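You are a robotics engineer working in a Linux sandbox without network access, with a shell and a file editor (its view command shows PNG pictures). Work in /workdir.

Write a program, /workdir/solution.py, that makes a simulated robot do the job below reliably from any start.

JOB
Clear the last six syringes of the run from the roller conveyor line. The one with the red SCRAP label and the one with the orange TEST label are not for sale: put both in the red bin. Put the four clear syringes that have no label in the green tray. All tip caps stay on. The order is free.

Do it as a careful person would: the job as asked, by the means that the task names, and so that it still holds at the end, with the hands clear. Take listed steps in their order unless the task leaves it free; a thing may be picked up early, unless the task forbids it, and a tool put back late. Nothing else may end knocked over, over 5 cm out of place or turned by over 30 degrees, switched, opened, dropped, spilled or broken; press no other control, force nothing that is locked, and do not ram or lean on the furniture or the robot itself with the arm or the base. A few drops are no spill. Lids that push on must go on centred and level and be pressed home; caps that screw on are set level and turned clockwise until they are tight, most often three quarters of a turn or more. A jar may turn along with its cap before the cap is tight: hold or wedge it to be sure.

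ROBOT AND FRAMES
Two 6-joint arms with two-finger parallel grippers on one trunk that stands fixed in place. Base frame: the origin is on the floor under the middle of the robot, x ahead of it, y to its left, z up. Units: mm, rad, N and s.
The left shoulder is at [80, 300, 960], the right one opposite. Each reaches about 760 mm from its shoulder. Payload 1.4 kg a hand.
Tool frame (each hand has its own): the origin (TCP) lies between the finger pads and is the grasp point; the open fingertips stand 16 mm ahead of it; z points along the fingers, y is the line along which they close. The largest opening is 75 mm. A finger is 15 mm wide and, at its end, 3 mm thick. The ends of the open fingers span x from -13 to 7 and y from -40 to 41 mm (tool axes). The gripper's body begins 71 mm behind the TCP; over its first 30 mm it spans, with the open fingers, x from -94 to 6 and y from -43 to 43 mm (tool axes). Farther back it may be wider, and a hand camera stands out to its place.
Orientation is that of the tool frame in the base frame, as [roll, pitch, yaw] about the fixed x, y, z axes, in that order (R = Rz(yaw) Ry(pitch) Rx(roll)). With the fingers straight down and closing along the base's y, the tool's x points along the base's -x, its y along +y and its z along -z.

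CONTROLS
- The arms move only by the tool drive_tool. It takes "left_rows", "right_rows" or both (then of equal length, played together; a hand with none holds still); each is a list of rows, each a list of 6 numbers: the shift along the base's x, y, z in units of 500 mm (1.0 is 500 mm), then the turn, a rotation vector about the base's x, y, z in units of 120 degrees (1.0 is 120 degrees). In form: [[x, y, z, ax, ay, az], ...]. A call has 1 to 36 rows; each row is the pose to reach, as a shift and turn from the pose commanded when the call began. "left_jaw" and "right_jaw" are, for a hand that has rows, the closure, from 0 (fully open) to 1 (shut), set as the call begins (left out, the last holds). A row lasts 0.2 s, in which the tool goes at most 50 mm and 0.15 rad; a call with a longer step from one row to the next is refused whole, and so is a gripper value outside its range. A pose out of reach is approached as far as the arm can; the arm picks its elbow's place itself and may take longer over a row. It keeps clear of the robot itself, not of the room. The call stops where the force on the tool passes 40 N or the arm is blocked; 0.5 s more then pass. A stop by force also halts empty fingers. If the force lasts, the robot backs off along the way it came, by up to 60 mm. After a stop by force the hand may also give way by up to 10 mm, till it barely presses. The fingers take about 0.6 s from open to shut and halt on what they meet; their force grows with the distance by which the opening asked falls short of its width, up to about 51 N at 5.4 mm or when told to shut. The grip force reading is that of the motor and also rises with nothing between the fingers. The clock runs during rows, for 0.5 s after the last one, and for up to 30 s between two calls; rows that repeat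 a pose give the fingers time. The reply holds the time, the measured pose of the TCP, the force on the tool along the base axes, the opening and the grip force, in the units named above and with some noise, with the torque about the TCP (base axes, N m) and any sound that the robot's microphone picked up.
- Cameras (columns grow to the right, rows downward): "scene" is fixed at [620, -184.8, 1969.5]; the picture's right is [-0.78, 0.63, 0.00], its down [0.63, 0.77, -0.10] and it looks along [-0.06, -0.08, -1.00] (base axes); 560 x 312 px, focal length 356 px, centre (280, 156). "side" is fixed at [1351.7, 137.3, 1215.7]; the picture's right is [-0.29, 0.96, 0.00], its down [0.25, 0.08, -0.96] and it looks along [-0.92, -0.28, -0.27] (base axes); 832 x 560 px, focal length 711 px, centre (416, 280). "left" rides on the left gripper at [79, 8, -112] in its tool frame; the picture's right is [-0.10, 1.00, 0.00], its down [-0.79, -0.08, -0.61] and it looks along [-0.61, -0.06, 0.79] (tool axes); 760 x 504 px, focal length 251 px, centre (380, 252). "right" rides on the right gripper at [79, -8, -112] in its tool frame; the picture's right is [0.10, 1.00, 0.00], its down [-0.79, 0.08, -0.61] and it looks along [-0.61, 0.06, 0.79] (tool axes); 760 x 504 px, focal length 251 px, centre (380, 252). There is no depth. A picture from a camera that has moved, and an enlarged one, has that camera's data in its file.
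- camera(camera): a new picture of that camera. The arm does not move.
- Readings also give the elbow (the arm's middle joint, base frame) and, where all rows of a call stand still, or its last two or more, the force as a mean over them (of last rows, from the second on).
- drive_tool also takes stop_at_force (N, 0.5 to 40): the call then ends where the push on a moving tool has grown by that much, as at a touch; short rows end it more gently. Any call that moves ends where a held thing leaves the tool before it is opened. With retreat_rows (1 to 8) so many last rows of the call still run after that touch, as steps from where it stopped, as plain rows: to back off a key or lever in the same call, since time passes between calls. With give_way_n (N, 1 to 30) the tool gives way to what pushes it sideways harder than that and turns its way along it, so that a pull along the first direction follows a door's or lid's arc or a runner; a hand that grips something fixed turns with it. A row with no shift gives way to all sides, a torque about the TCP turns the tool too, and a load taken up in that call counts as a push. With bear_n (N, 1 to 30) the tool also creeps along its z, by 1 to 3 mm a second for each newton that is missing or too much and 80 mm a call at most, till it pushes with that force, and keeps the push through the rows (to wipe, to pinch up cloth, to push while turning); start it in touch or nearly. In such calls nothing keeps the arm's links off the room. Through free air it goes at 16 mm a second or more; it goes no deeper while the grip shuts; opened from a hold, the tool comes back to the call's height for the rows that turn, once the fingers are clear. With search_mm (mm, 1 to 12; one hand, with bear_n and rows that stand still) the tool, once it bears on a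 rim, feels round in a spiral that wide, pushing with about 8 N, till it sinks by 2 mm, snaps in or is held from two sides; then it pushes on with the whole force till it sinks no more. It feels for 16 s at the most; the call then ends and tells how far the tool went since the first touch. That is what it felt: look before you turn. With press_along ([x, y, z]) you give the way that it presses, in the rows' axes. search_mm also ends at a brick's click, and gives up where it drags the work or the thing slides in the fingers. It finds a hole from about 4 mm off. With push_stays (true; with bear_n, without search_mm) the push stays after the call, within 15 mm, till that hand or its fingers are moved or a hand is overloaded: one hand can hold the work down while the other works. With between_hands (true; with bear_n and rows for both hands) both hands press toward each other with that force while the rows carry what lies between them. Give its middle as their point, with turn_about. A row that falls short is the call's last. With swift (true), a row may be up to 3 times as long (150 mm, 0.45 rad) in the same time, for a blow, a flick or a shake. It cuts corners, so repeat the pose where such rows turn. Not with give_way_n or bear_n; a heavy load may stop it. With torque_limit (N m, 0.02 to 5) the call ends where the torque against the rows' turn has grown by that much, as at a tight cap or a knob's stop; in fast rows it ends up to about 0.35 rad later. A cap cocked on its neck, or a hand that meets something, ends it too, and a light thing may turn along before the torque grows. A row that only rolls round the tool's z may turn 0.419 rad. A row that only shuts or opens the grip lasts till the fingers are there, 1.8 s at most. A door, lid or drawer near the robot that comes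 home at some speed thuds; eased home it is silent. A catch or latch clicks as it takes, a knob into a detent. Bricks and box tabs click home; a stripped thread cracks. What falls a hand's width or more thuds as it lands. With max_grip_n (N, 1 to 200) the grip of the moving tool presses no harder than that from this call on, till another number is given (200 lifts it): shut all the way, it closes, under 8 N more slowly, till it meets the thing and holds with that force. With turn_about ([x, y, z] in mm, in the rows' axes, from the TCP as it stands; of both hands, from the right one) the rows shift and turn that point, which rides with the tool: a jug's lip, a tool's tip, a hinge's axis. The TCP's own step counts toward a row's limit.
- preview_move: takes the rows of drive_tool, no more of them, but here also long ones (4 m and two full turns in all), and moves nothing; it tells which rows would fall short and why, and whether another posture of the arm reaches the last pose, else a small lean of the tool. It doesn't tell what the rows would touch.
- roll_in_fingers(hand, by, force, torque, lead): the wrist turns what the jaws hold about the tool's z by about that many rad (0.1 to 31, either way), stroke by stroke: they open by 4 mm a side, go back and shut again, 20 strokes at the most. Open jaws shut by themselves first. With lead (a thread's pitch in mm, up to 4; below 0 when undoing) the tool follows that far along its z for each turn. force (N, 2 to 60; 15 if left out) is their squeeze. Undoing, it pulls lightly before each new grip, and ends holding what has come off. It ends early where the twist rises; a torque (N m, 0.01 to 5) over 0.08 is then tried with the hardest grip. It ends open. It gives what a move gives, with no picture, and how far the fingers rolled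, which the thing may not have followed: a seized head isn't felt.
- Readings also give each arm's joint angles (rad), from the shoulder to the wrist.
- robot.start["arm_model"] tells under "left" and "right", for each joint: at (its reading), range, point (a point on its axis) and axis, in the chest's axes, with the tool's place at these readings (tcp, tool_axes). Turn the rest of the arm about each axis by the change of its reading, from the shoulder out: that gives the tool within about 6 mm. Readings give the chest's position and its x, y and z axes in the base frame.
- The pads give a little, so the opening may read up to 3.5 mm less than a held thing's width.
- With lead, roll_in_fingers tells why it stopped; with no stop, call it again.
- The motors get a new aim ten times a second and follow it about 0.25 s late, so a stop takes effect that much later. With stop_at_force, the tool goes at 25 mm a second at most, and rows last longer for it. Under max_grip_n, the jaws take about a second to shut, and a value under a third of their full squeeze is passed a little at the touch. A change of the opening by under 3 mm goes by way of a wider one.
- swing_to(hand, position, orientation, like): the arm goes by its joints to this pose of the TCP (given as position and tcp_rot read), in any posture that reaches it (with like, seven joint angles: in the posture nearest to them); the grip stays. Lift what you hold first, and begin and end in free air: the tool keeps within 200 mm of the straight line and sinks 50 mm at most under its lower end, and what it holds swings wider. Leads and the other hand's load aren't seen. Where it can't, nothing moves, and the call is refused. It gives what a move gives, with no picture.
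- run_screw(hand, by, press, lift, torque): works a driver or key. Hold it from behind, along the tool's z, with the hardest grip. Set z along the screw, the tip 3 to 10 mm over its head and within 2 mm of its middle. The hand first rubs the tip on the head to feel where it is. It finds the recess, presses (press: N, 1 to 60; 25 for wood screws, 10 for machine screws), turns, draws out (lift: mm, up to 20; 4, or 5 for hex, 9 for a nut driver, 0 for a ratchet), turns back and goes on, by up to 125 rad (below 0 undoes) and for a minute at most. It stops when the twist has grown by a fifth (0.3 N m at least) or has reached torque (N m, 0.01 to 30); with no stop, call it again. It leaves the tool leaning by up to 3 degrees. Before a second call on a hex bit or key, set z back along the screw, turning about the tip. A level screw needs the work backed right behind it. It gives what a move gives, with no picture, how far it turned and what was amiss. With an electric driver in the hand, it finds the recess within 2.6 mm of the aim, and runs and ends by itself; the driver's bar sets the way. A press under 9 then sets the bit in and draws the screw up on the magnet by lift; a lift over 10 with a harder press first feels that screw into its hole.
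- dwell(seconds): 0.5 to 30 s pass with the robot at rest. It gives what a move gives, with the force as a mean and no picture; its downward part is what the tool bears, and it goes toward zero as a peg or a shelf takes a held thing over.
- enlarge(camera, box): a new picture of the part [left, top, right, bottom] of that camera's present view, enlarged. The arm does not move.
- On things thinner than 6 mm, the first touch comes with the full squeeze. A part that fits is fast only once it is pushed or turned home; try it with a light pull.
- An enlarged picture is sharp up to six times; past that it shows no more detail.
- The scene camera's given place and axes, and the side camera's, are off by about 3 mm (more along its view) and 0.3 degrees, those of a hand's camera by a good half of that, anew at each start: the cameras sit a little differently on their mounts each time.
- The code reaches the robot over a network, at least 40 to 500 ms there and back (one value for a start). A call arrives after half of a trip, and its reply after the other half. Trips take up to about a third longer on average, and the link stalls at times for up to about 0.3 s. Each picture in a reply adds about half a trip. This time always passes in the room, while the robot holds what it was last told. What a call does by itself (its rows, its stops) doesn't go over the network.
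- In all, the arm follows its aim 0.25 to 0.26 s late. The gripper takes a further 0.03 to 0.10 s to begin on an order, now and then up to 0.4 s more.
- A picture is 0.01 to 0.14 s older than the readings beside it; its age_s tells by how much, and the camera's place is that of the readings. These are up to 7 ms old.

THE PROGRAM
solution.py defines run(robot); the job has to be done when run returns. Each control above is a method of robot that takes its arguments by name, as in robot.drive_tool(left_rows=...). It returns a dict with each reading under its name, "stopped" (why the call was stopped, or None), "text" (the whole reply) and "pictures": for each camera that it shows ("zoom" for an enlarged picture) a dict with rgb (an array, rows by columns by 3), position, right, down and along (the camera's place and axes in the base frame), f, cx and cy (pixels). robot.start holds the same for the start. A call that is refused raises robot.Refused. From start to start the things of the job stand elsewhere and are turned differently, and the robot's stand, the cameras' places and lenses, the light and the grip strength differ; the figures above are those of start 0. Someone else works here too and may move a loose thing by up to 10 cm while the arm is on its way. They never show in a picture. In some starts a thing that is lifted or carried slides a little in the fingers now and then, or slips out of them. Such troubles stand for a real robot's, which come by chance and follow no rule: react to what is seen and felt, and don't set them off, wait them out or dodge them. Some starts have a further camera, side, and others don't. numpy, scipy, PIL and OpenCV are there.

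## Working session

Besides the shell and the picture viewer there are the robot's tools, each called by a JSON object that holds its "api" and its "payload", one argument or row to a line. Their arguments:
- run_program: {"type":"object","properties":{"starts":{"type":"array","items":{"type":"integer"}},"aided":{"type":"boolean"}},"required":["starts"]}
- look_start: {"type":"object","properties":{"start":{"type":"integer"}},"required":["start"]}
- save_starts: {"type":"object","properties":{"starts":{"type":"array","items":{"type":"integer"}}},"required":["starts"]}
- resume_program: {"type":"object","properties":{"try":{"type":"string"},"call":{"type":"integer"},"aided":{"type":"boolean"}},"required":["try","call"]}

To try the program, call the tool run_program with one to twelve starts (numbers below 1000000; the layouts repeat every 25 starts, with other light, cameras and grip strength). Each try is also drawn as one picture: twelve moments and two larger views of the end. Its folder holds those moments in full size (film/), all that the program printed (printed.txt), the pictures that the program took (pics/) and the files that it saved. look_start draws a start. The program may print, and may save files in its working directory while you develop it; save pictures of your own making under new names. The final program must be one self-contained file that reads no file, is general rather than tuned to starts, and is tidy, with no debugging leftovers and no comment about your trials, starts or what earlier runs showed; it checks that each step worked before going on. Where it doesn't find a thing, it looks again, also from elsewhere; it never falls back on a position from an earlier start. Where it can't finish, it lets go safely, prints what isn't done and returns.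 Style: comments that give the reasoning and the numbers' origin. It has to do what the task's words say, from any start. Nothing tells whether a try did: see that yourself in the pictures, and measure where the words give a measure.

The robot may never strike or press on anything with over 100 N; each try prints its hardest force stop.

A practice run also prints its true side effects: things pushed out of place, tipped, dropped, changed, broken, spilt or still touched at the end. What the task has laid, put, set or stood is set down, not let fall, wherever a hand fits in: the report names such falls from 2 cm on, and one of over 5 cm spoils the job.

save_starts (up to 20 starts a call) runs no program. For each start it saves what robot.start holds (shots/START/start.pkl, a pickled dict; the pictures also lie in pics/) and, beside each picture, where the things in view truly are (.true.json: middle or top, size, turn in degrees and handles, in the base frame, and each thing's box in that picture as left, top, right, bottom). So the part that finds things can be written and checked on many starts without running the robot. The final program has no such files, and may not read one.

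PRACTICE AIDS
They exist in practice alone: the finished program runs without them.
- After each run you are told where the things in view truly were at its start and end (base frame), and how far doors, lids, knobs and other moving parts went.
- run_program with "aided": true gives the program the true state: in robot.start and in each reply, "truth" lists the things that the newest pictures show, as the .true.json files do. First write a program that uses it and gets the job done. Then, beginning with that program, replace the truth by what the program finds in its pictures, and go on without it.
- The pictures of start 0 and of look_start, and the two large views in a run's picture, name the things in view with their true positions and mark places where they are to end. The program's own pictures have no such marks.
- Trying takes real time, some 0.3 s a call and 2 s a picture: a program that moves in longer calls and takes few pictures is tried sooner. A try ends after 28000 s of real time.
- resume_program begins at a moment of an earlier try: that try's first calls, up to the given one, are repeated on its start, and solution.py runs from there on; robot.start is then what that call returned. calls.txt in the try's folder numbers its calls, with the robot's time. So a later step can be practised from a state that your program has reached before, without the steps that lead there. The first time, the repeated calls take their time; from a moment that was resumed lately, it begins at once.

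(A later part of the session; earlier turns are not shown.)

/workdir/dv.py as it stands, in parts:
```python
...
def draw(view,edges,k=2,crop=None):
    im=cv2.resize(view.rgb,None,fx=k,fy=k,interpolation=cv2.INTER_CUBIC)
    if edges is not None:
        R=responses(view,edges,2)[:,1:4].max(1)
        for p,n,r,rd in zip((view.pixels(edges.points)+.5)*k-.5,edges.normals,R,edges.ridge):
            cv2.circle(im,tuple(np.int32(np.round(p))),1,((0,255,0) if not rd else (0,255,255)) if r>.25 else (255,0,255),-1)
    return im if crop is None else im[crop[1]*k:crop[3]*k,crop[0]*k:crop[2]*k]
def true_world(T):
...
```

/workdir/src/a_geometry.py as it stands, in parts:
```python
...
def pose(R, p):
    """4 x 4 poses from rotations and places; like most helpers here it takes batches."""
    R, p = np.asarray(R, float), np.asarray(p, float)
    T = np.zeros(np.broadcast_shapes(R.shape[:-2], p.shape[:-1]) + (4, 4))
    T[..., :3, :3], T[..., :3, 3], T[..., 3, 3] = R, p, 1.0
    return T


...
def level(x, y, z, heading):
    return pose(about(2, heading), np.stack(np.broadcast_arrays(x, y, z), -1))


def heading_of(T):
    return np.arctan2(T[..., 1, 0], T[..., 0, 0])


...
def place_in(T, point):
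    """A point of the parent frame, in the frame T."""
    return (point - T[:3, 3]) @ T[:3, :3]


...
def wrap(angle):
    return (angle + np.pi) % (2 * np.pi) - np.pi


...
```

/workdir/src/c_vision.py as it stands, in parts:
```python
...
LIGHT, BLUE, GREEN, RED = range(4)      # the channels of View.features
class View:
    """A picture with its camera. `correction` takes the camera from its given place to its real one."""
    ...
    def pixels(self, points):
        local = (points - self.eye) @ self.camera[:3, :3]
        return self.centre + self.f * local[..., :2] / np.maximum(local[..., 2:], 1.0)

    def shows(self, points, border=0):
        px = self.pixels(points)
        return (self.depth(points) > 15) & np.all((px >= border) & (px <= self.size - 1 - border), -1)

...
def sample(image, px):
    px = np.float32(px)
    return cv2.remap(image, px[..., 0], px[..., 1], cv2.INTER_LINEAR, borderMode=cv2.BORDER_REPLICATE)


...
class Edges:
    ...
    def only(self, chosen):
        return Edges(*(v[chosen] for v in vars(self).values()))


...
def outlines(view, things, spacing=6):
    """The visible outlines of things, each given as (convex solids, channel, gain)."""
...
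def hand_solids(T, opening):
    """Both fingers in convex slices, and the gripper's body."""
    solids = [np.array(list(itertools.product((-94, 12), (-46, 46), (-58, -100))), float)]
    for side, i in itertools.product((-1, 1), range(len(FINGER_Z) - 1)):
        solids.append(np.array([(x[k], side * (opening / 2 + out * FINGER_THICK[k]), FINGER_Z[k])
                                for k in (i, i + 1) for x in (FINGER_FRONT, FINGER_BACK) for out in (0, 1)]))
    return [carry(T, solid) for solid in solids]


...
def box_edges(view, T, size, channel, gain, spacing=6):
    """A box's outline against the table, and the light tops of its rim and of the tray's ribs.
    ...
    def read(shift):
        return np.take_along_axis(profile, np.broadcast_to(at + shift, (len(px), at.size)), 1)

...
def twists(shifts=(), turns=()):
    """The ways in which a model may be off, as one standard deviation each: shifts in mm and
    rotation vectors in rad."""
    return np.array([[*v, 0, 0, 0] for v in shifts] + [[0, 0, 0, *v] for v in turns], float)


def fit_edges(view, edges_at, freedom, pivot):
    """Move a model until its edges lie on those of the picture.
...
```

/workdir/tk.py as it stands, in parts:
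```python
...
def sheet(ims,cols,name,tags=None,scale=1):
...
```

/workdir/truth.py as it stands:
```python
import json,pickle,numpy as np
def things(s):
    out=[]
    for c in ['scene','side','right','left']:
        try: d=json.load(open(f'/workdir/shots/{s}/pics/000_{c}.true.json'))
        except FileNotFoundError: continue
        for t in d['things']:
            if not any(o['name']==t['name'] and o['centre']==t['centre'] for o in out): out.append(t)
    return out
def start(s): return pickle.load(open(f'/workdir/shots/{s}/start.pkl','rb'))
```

View /workdir/view/a.png

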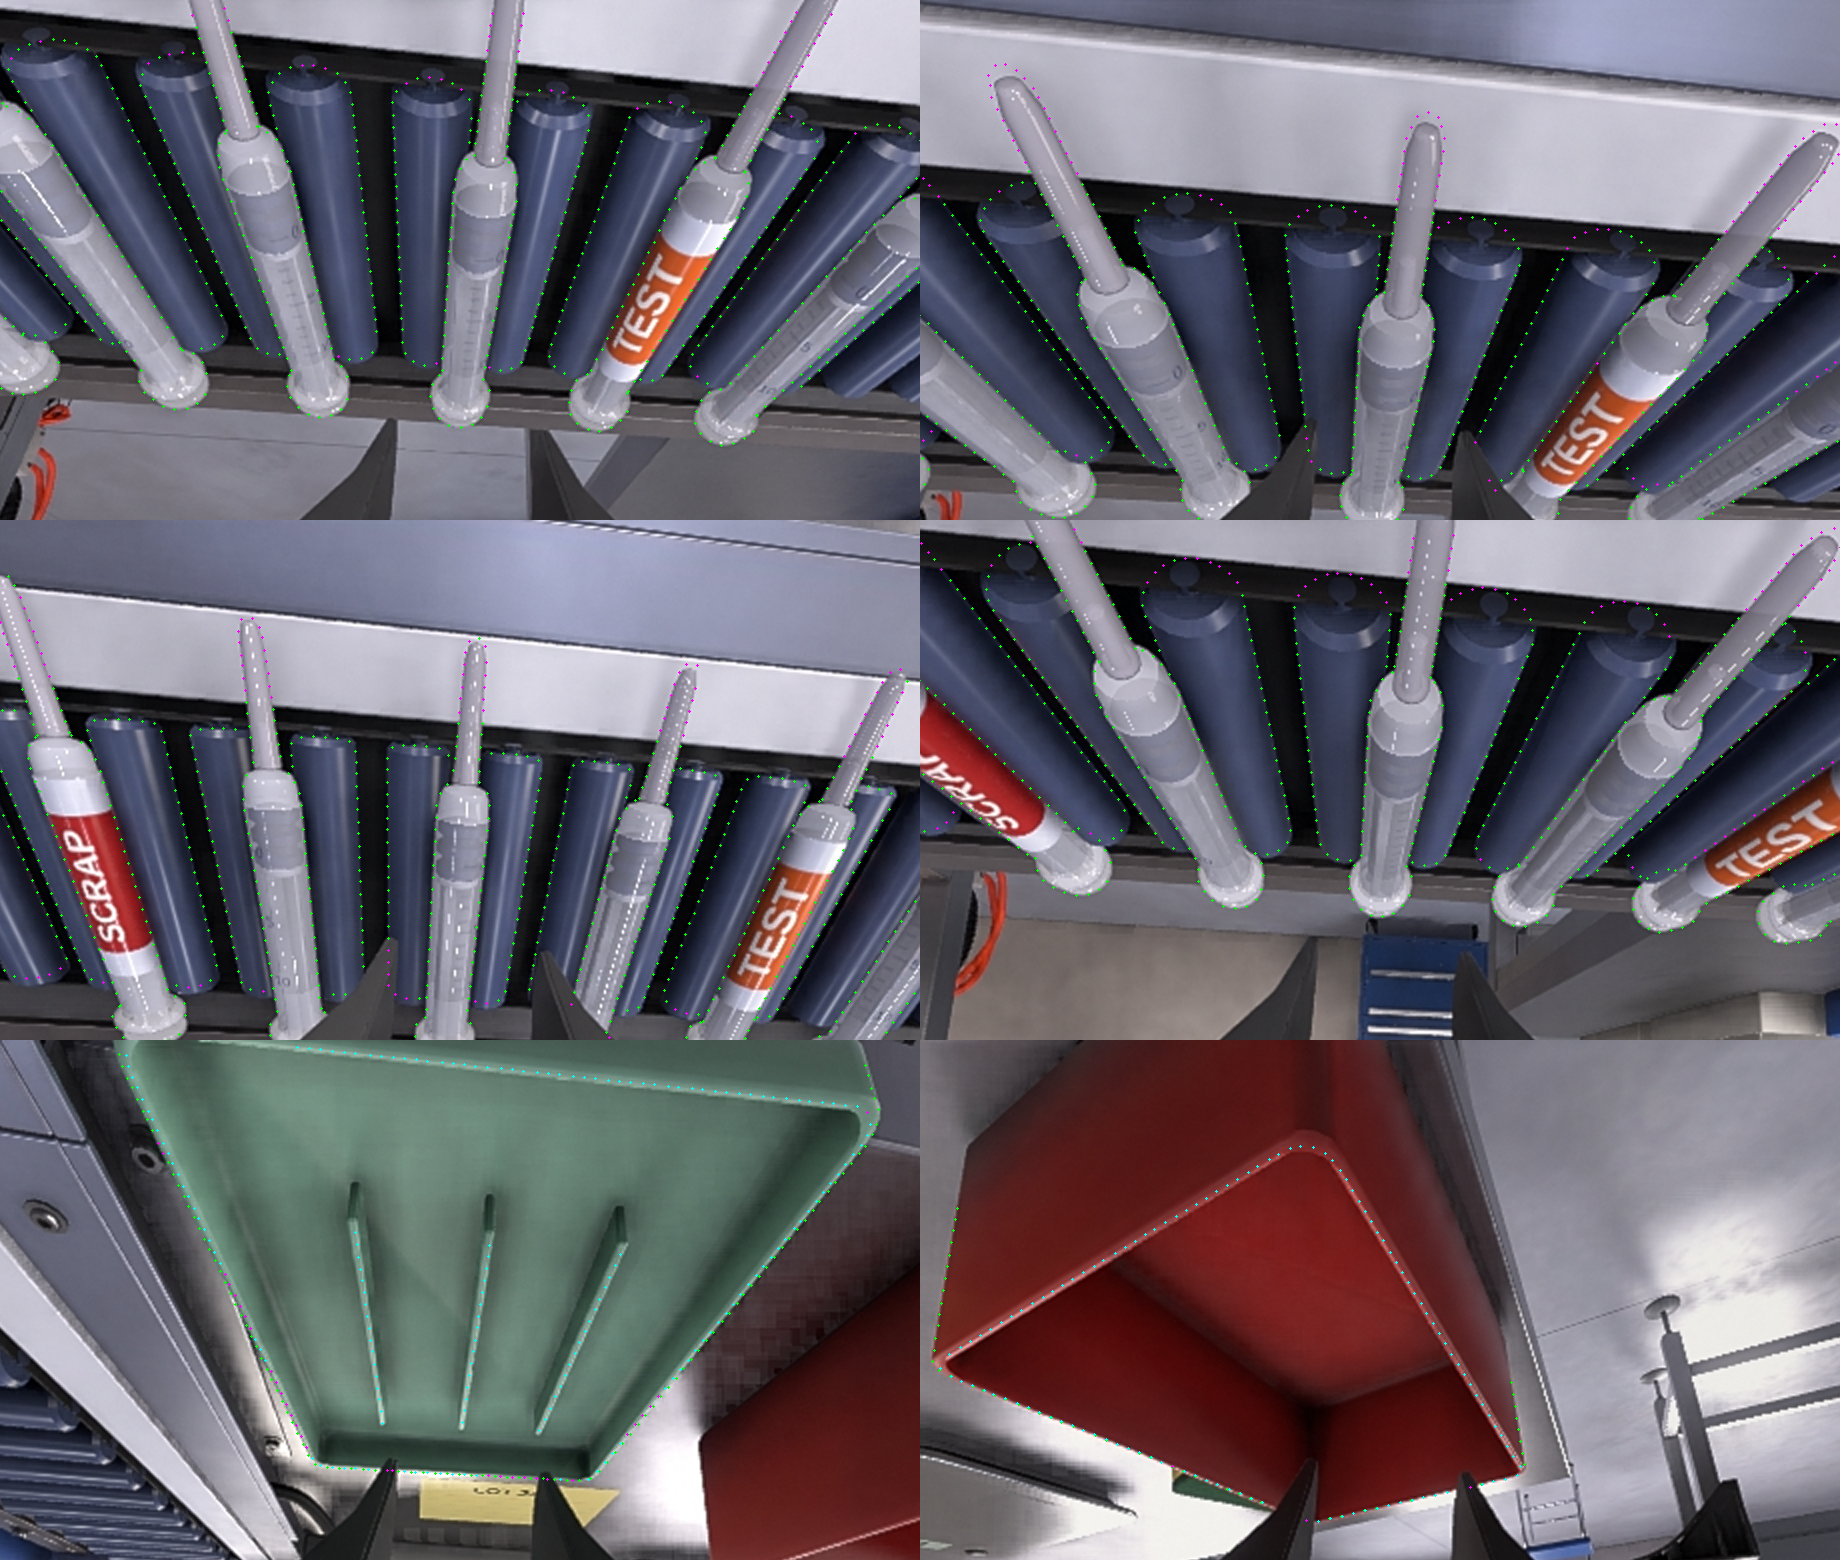

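```bash
cd /workdir; cat > t_fing.py <<'E'
from dv import *
ims=[];D=[]
for s in range(25):
    st=TR.start(s); v=View(st['pictures']['right']); T=pose(Rotation.from_euler('xyz',st['right_tcp_rot']).as_matrix(),st['right_position'])
    def f(M):
        e=outlines(v,[(hand_solids(M@T,st['right_width']),LIGHT,-5)],4)
        return e.only(place_in(M@T,e.points)[:,2]>-50)
    F=fit_edges(v,f,twists(3*np.eye(3)),T[:3,3])
    d=T[:3,:3].T@F.move[:3,3]; D.append(d)
    print(s,'%.2f %d'%(F.support,F.count),d.round(1),st['right_width'], place_in(T,v.eye).round(1))
    ims.append(draw(v,f(F.move),2,(180,190,580,360)))
print(np.mean(D,0),np.std(D,0))
sheet([ims[i] for i in (0,1,2,9,13,14,15,22)],2,'a')
E
python3 t_fing.py
```

```text
0 0.95 117 [ 1.3  1.9 -2.2] 75.0 [  79.1   -8.2 -112.5]
1 0.95 113 [-1.  -1.6 -0.4] 74.9 [  79.1   -7.9 -112.3]
2 0.91 117 [ 1.9 -0.4 -2.7] 75.1 [  79.    -7.7 -112.1]
3 0.85 124 [ 4.1 -0.8 -7.6] 75.0 [  79.1   -7.9 -112.4]
4 0.88 120 [ 2.5 -0.6 -5.1] 75.2 [  79.2   -7.4 -112.4]
5 0.84 121 [ 1.2  0.5 -4.9] 74.8 [  79.    -7.6 -112.4]
6 0.83 121 [ 4.5 -0.8 -5.9] 74.9 [  78.9   -7.7 -112.4]
7 0.85 120 [ 2.  -0.5 -5. ] 74.9 [  79.4   -7.5 -112. ]
8 0.86 118 [ 1.4 -1.5 -2.8] 75.2 [  79.2   -7.5 -112.3]
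9 0.86 116 [-0.9  1.  -3. ] 75.1 [  79.4   -7.8 -112.2]
10 0.84 119 [-0.5  1.1 -4.8] 75.1 [  78.6   -7.6 -112.4]
11 0.85 117 [ 0.8  1.7 -2.8] 74.9 [  79.1   -7.4 -112.3]
12 0.85 120 [ 1.9 -0.7 -4.6] 75.3 [  79.    -7.5 -112.2]
13 0.98 112 [-0.6  0.  -0.7] 75.0 [  78.7   -7.7 -112.2]
14 0.93 115 [ 4.5  1.4 -3.1] 74.7 [  79.5   -7.6 -112.2]
15 0.84 117 [ 1.4 -0.8 -2.8] 74.9 [  79.1   -8.2 -112.3]
16 0.82 118 [ 2.2 -1.9 -4.4] 74.9 [  79.4   -8.1 -112.5]
17 0.88 117 [ 1.3  1.2 -2.8] 75.1 [  79.    -7.6 -112.2]
18 0.89 115 [ 0.5 -1.4 -0.6] 75.1 [  79.1   -7.8 -112.2]
19 0.85 124 [ 3.4  0.5 -6.4] 75.1 [  78.8   -7.4 -112.2]
20 0.83 113 [ 1.3  1.2 -0. ] 75.0 [  79.2   -7.8 -112.2]
21 0.79 120 [ 1.6  0.3 -5. ] 75.1 [  78.8   -7.5 -112.7]
22 0.83 118 [ 1.5  2.1 -3.3] 74.9 [  78.8   -7.7 -112.1]
23 0.83 116 [-0.4  0.2 -1.9] 74.9 [  78.8   -7.8 -112.2]
24 0.88 115 [ 0.4 -0.2 -2.1] 75.1 [  78.7   -7.8 -112.3]
[ 1.44847364  0.0637209  -3.3901319 ] [1.5063481 1.134392  1.9047193]
```

View /workdir/view/a.png

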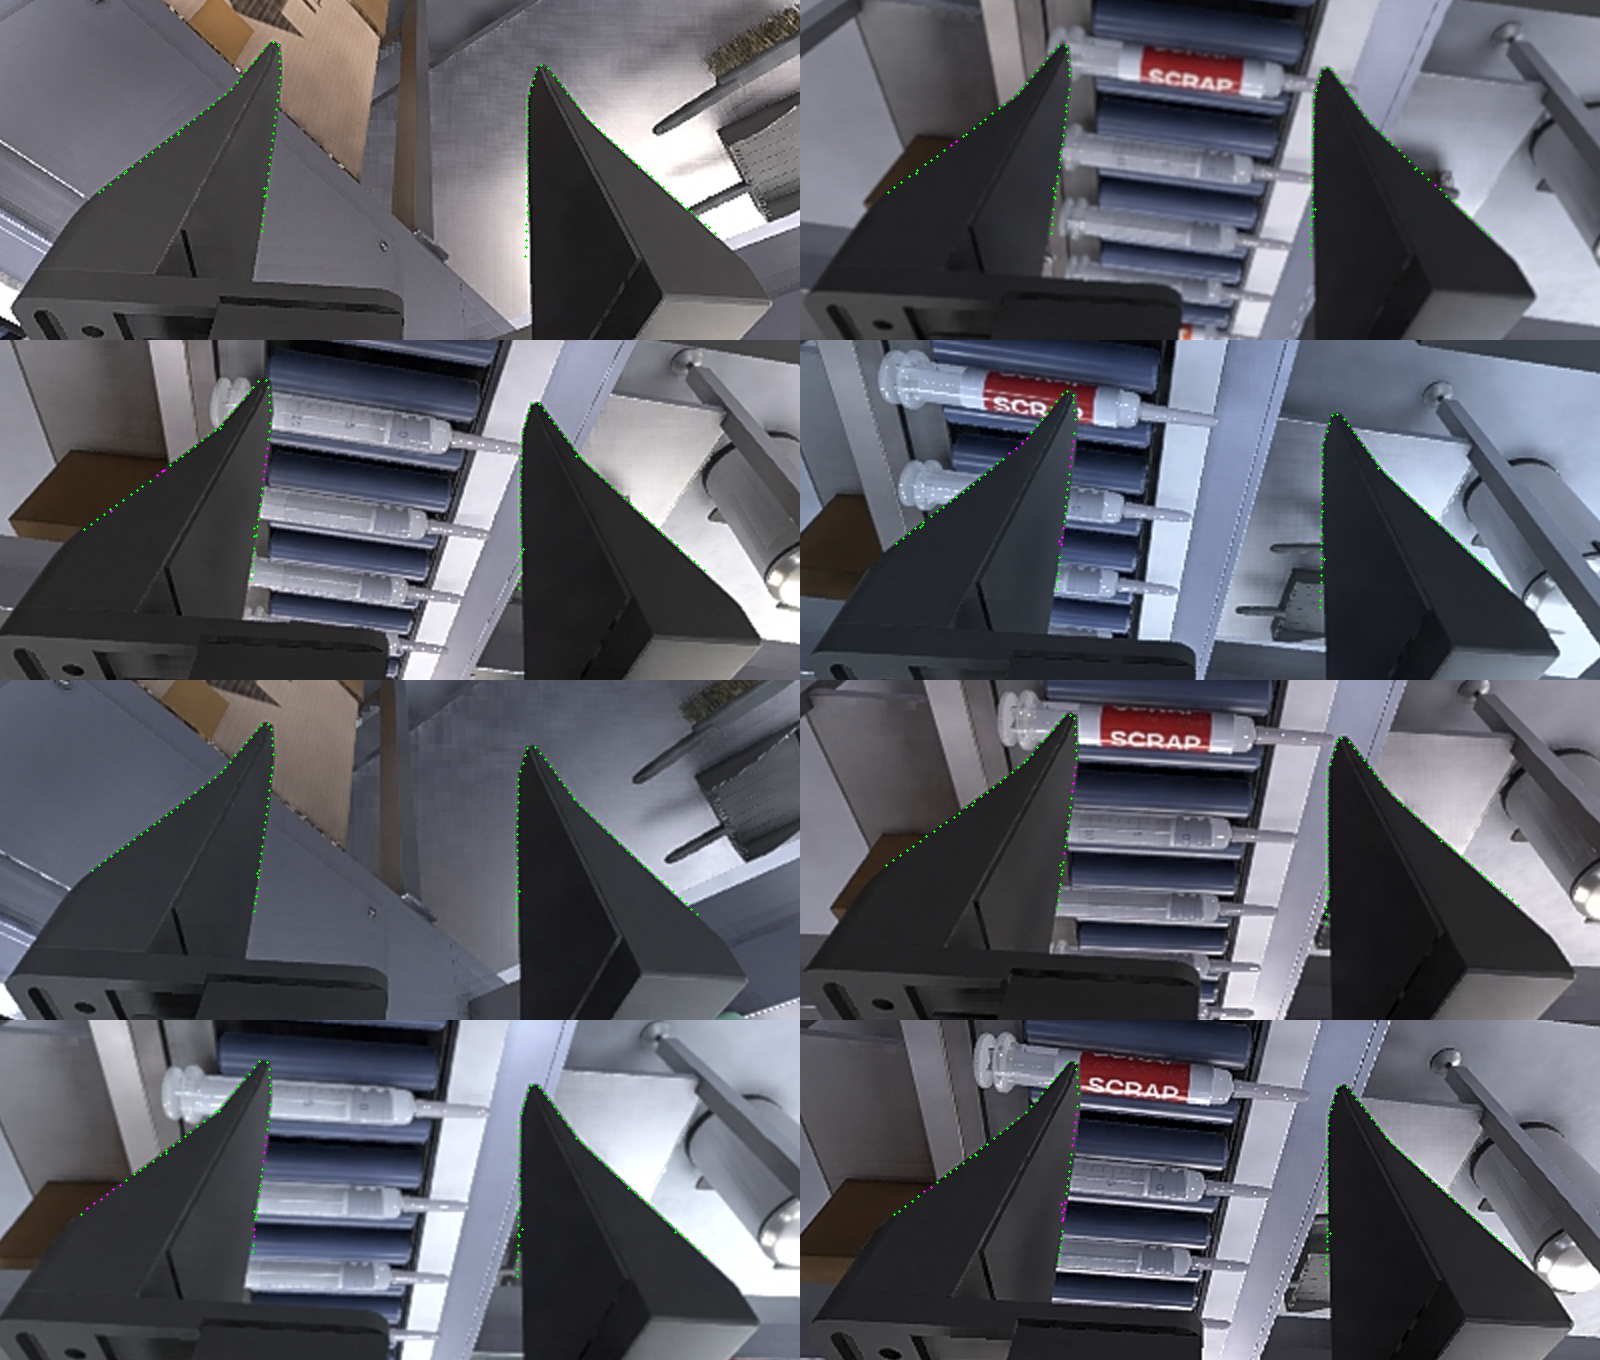

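```bash
cd /workdir; python3 - <<'E'
s=open('src/c_vision.py').read()
s=s.replace('''    """Both fingers in convex slices, and the gripper's body."""
''','''    """Both fingers in convex slices, and the gripper's body. In pictures the gap between the
    fingers is 1.6 mm wider than the opening reads."""
''').replace("side * (opening / 2 + out","side * (opening / 2 + 0.8 + out")
s+='''

# ---------------------------------------------------------------- finding things from above

class Plan:
    """A level plane of a view, resampled as a map: columns along x, rows along y."""

    def __init__(self, view, z, low, high, cell):
        self.low, self.cell = np.asarray(low, float), cell
        x, y = np.meshgrid(np.arange(low[0], high[0], cell), np.arange(low[1], high[1], cell))
        self.points = np.stack([x, y, np.full(x.shape, z)], -1)
        self.seen = view.shows(self.points)
        self.features = sample(view.features, view.pixels(self.points))

    def match(self, image, pattern, radius, headings):
        """The best fit of pattern(x, y), a function of a thing's own axes, over all places and
        the given headings: its score, place and heading."""
        n = int(radius / self.cell)
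        x, y = np.meshgrid(*[np.arange(-n, n + 1) * self.cell] * 2)
        best = (-np.inf, 0.0, 0.0, 0.0)
        for heading in headings:
            c, s = np.cos(heading), np.sin(heading)
            kernel = np.float32(pattern(c * x + s * y, c * y - s * x))
            score = cv2.filter2D(image * self.seen, -1, kernel / kernel[kernel > 0].sum(), borderType=cv2.BORDER_CONSTANT)
            _, top, _, (column, row) = cv2.minMaxLoc(score)
            best = max(best, (top, *self.points[row, column, :2], heading))
        return best


# The part of the room that the right arm can work in, with a border (x, y).
AREA = (np.array([0.0, -850.0]), np.array([1000.0, 350.0]))


@dataclass(frozen=True)
class Box:
    name: str
    size: tuple
    channel: int
    tint: float     # how far its colour channel lies above that of the grey table


TRAY = Box("green tray", TRAY_SIZE, GREEN, 0.14)
BIN = Box("red bin", BIN_SIZE, RED, 0.6)


def spot_box(view, box):
    """The rough pose of a box: a patch of its colour and size, with none of that colour round it."""
    plan = Plan(view, TABLE_Z + 0.7 * box.size[2], *AREA, 4.0)
    colour = plan.features[..., box.channel]
    colour = np.clip((colour - np.median(colour[plan.seen])) / box.tint * 2 - 0.5, 0, 1)

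    def pattern(x, y):
        outside = np.maximum(abs(x) - box.size[0] / 2, abs(y) - box.size[1] / 2)
        return (outside < 0) - 1.0 * ((outside >= 0) & (outside < 24))

    score, x, y, heading = plan.match(colour, pattern, 150, np.arange(0, 180, 5) * DEG)
    return level(x, y, TABLE_Z, heading) if score > 0.4 else None


def spot_line(view):
    """The rough frame of the conveyor: x along a roller, y along the line. Eleven rollers in a
    row, blue with dark gaps, are matched; nothing else in the room has their pitch."""
    plan = Plan(view, ROLLER_Z + 3, *AREA, 3.0)
    blueness = plan.features[..., BLUE] - plan.features[..., LIGHT]
    stripes = np.clip(blueness - np.median(blueness[plan.seen]), 0, 0.4)

    def pattern(x, y):
        return np.cos(2 * np.pi * y / PITCH) * (abs(x) < ROLLER_HALF) * (abs(y) < 5.5 * PITCH)

    score, x, y, heading = plan.match(stripes, pattern, 185, np.arange(0, 180, 2) * DEG)
    return level(x, y, ROLLER_Z, heading), score


PLANAR = (np.eye(3)[:2], UP[None])      # the shifts and the turn of a thing that stays on its surface
'''
open('src/c_vision.py','w').write(s)
E
cat > t_spot.py <<'E'
from dv import *
for s in range(25):
    st=TR.start(s); v=View(st['pictures']['scene']); W=true_world(TR.things(s)); t=time.time(); out=[]
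    for b,k in ((TRAY,'tray'),(BIN,'bin')):
        T=spot_box(v,b)
        if T is None: out.append('none'); continue
        def err(T): return '%5.1f %5.1f %5.1f'%(*(T[:2,3]-W[k][:2,3]),np.degrees(wrap(2*(heading_of(T)-heading_of(W[k])))/2))
        F=fit_edges(v,lambda M: box_edges(v,M@T,b.size,b.channel,1.4/b.tint,2),twists(8*PLANAR[0],5*DEG*PLANAR[1]),T[:3,3])
        out.append(err(T)+' >'+err(F.move@T)+' %.2f'%F.support)
    T,sc=spot_line(v); l=place_in(W['line'],T[:3,3])
    print('%2d'%s,' | '.join(out),'| %.2f %5.1f %5.1f %4.0f %5.1f'%(sc,l[0],(l[1]+PITCH/2)%PITCH-PITCH/2,l[1],np.degrees(wrap(2*(heading_of(T)-heading_of(W['line'])))/2)),'%.1fs'%(time.time()-t))
E
python3 t_spot.py
```

```text
 0  -3.0  -5.0   0.0 > -2.1  -5.2   0.2 0.57 |  -1.0  -4.0   0.0 > -2.5  -6.6   0.1 0.76 | 0.11   0.0   6.8 -152   1.0 0.6s
 1  -4.0  -1.0   1.0 > -4.3  -0.6  -0.2 0.37 |  -3.0   1.0   0.0 > -5.5  -1.1   0.4 0.75 | 0.13   4.0   3.1 -219   0.0 0.6s
 2   3.0  -4.0   0.0 >  3.8  -1.3   0.4 0.47 |   2.0  -2.0   1.0 >  3.5  -1.8   0.2 0.72 | 0.12  -2.0  -2.6 -320   0.0 0.6s
 3  -2.0  -4.0   0.0 > -1.6  -1.4  -0.1 0.48 |   2.0  -1.0   1.0 > -1.2  -2.9   1.0 0.71 | 0.12   1.0   2.1  -93   0.0 0.6s
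 4   8.0   1.0   2.0 >  6.2  -2.6  -0.5 0.44 |   8.0   0.0  -2.0 >  9.4  -0.2  -0.5 0.74 | 0.10   4.0  -8.6 -453   0.0 0.6s
 5   0.0  -1.0   2.0 > -1.0  -2.1  -0.2 0.71 |   1.0  -3.0   0.0 >  0.5   1.8  -0.3 0.89 | 0.09   4.0  -0.1 -381   0.0 0.6s
 6   0.0  -1.0  -2.0 > -0.3  -0.0  -0.4 0.43 |   3.0   1.0   0.0 > -0.3   3.2  -0.7 0.72 | 0.09   4.0  12.1 -464   0.0 0.6s
 7   3.0 -12.0   0.0 >  2.5 -12.1  -1.2 0.43 |   5.0 -12.0  -3.0 >  2.6  -9.0  -0.1 0.80 | 0.09  -5.0  -1.1 -128   0.0 0.6s
 8   3.0  -5.0  -1.0 >  2.3  -5.5   0.9 0.62 |   5.0  -7.0   0.0 >  2.7  -1.8  -0.2 0.81 | 0.09   4.0  -2.6  -66  -2.0 0.6s
 9  -3.0  -1.0  -1.0 > -4.7  -1.8  -0.3 0.47 |  -7.0   4.0   1.0 > -5.8  -2.0   0.4 0.93 | 0.14   3.0   3.6 -282   0.0 0.6s
10   3.0  -2.0   3.0 >  2.7  -2.1   0.0 0.48 |   6.0  -3.0   1.0 >  0.4   1.2  -0.2 0.68 | 0.07  -2.0  12.9 -495   0.0 0.6s
11   4.0   3.0   1.0 >  6.4   3.8   0.3 0.66 |   7.0   5.0  -5.0 >  5.3   2.2  -0.2 0.98 | 0.12   3.0   1.4 -443   0.0 0.5s
12 -12.0   2.0   0.0 >-13.6   1.2   0.2 0.34 |  -7.0  -3.0   0.0 >-12.3  -0.0   0.2 0.96 | 0.06  10.0   9.4  -54   0.0 0.6s
13  -7.0  -6.0   0.0 > -5.3  -4.2  -0.1 0.59 |  -5.0  -5.0  -5.0 > -4.2  -5.4  -0.7 0.88 | 0.10   4.2   7.1  -25  -1.0 0.5s
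14   2.0   1.0   0.0 >  4.7   1.5  -0.0 0.70 |   7.0  -2.0  -1.0 >  2.9   3.6  -0.4 0.77 | 0.09  -2.0  -3.9  -99   2.0 0.5s
15   1.0   1.0   2.0 >  0.3   1.4   0.9 0.42 |  -4.0   2.0   1.0 >  1.7   0.3   0.5 0.71 | 0.13   7.0  -1.6 -446   0.0 0.6s
16  -9.0  -8.0   0.0 > -7.6  -3.3   0.6 0.63 |  -5.0 -15.0   1.0 > -7.8  -0.4  -0.3 0.95 | 0.09   7.0   7.4  -56   0.0 0.5s
17   4.0  -3.0  -3.0 >  5.0  -3.5  -0.5 0.42 |   1.0  -3.0   0.0 >  5.9  -3.6   0.2 0.66 | 0.11   1.0  -1.9 -351   0.0 0.5s
18  -4.0   8.0   0.0 > -2.0   5.1   1.3 0.40 |   1.0   5.0   0.0 > -4.0   3.0   1.5 0.53 | 0.06   7.0  14.1 -462   0.0 0.5s
19   3.0  13.0   5.0 >  3.4  13.4   1.0 0.71 |   4.0  10.0   3.0 >  3.1  14.6   0.3 0.90 | 0.09  10.0  -4.9 -354   2.0 0.5s
20  -1.0  -3.0  -4.0 > -1.5  -4.4  -0.8 0.55 |   1.0  -3.0   0.0 > -1.7  -4.7  -0.1 0.86 | 0.10   1.0   3.1 -219   0.0 0.5s
21   4.0   2.0  -3.0 >  3.1  -0.4  -0.4 0.70 |   4.0  -2.0  -1.0 >  3.3   1.5   0.1 0.92 | 0.12  10.0  -2.6 -447   0.0 0.6s
22   4.0  -3.0  -2.0 >  7.1  -3.5  -1.5 0.52 |   6.0  -4.0   0.0 >  5.8  -1.5   0.7 0.88 | 0.05  -2.0   5.1 -471   0.0 0.5s
23  -8.0   6.0   2.0 > -8.8   3.4   0.6 0.43 | -11.0   3.0  -2.0 > -5.5   4.6  -0.5 0.94 | 0.07  13.0   8.4 -436   0.0 0.5s
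24  -2.0   1.0  -2.0 > -3.5  -0.2   0.1 0.44 |   3.0   1.0  -2.0 > -0.5   2.8  -0.8 0.76 | 0.09   4.0  11.1 -465   0.0 0.6s
```

```bash
cd /workdir; ls; ls src runs; cat src/a_geometry.py
```

```text
dv.py
e1.py
e2.py
e3.py
kin.py
lib.py
mk.sh
pics
reach.py
runs
shots
solution.py
src
start0
t_fing.py
t_fit.py
t_reach.py
t_spot.py
tk.py
truth.py
view
runs:
003_start14
004_start14
005_start14
006_start14

src:
a_geometry.py
b_arm.py
c_vision.py
import itertools
from dataclasses import dataclass

import cv2
import numpy as np
from scipy.spatial.transform import Rotation

DEG = np.pi / 180
UP = np.array([0.0, 0.0, 1.0])

# Sizes of the cell's fixed parts and of the goods (mm), measured in enlarged pictures.
TABLE_Z = 860.0
ROLLER_Z, ROLLER_R, ROLLER_HALF, PITCH = 879.0, 10.5, 47.5, 31.75
VALLEY_Z = 890.3        # axis of a barrel that rests on two rollers
BARREL_R, FLANGE_R, HALF_LENGTH = 9.0, 13.5, 75.0
LYING = 11.0            # a syringe on a flat floor: its middle above that floor
WALL = 2.5              # walls and floors of tray and bin
TRAY_SIZE, BIN_SIZE = (176.0, 142.0, 20.0), (185.0, 125.0, 75.0)
LANE, RIB_HALF, RIB_TOP = 34.0, 50.0, 16.0


# ---------------------------------------------------------------- poses

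def pose(R, p):
    """4 x 4 poses from rotations and places; like most helpers here it takes batches."""
    R, p = np.asarray(R, float), np.asarray(p, float)
    T = np.zeros(np.broadcast_shapes(R.shape[:-2], p.shape[:-1]) + (4, 4))
    T[..., :3, :3], T[..., :3, 3], T[..., 3, 3] = R, p, 1.0
    return T


def turn(vector):
    """Rotation matrices from rotation vectors."""
    vector = np.asarray(vector, float)
    return Rotation.from_rotvec(vector.reshape(-1, 3)).as_matrix().reshape(vector.shape + (3,))


def about(axis, angle):
    return turn(np.multiply.outer(angle, np.eye(3)[axis]))


def turn_of(R):
    return Rotation.from_matrix(R).as_rotvec()


def level(x, y, z, heading):
    return pose(about(2, heading), np.stack(np.broadcast_arrays(x, y, z), -1))


def heading_of(T):
    return np.arctan2(T[..., 1, 0], T[..., 0, 0])


def shifted(T, shift):
    return pose(T[..., :3, :3], T[..., :3, 3] + shift)


def carry(T, points):
    """Points given in the frame T, in T's parent frame."""
    return points @ np.swapaxes(T[..., :3, :3], -1, -2) + T[..., None, :3, 3]


def place_in(T, point):
    """A point of the parent frame, in the frame T."""
    return (point - T[:3, 3]) @ T[:3, :3]


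def unit(v):
    return v / np.linalg.norm(v, axis=-1, keepdims=True)


def wrap(angle):
    return (angle + np.pi) % (2 * np.pi) - np.pi


def grid(*axes):
    """Every combination of the given values, one flat array per axis."""
    return [a.ravel() for a in np.meshgrid(*axes, indexing="ij")]


def polyline(corners, spacing):
    corners = np.asarray(corners, float)
    parts = [np.linspace(a, b, int(np.ceil(np.linalg.norm(b - a) / spacing)) or 1, endpoint=False)
             for a, b in zip(corners, corners[1:])]
    return np.concatenate(parts + [corners[-1:]])


def tool_turn(heading, pitch, roll):
    """Fingers down with the tool's x (the camera's side) at this heading; then rolled about that
    level line and pitched about the closing line. A negative pitch lowers the camera."""
    return about(2, heading) @ about(0, np.pi + np.asarray(roll)) @ about(1, pitch)
```

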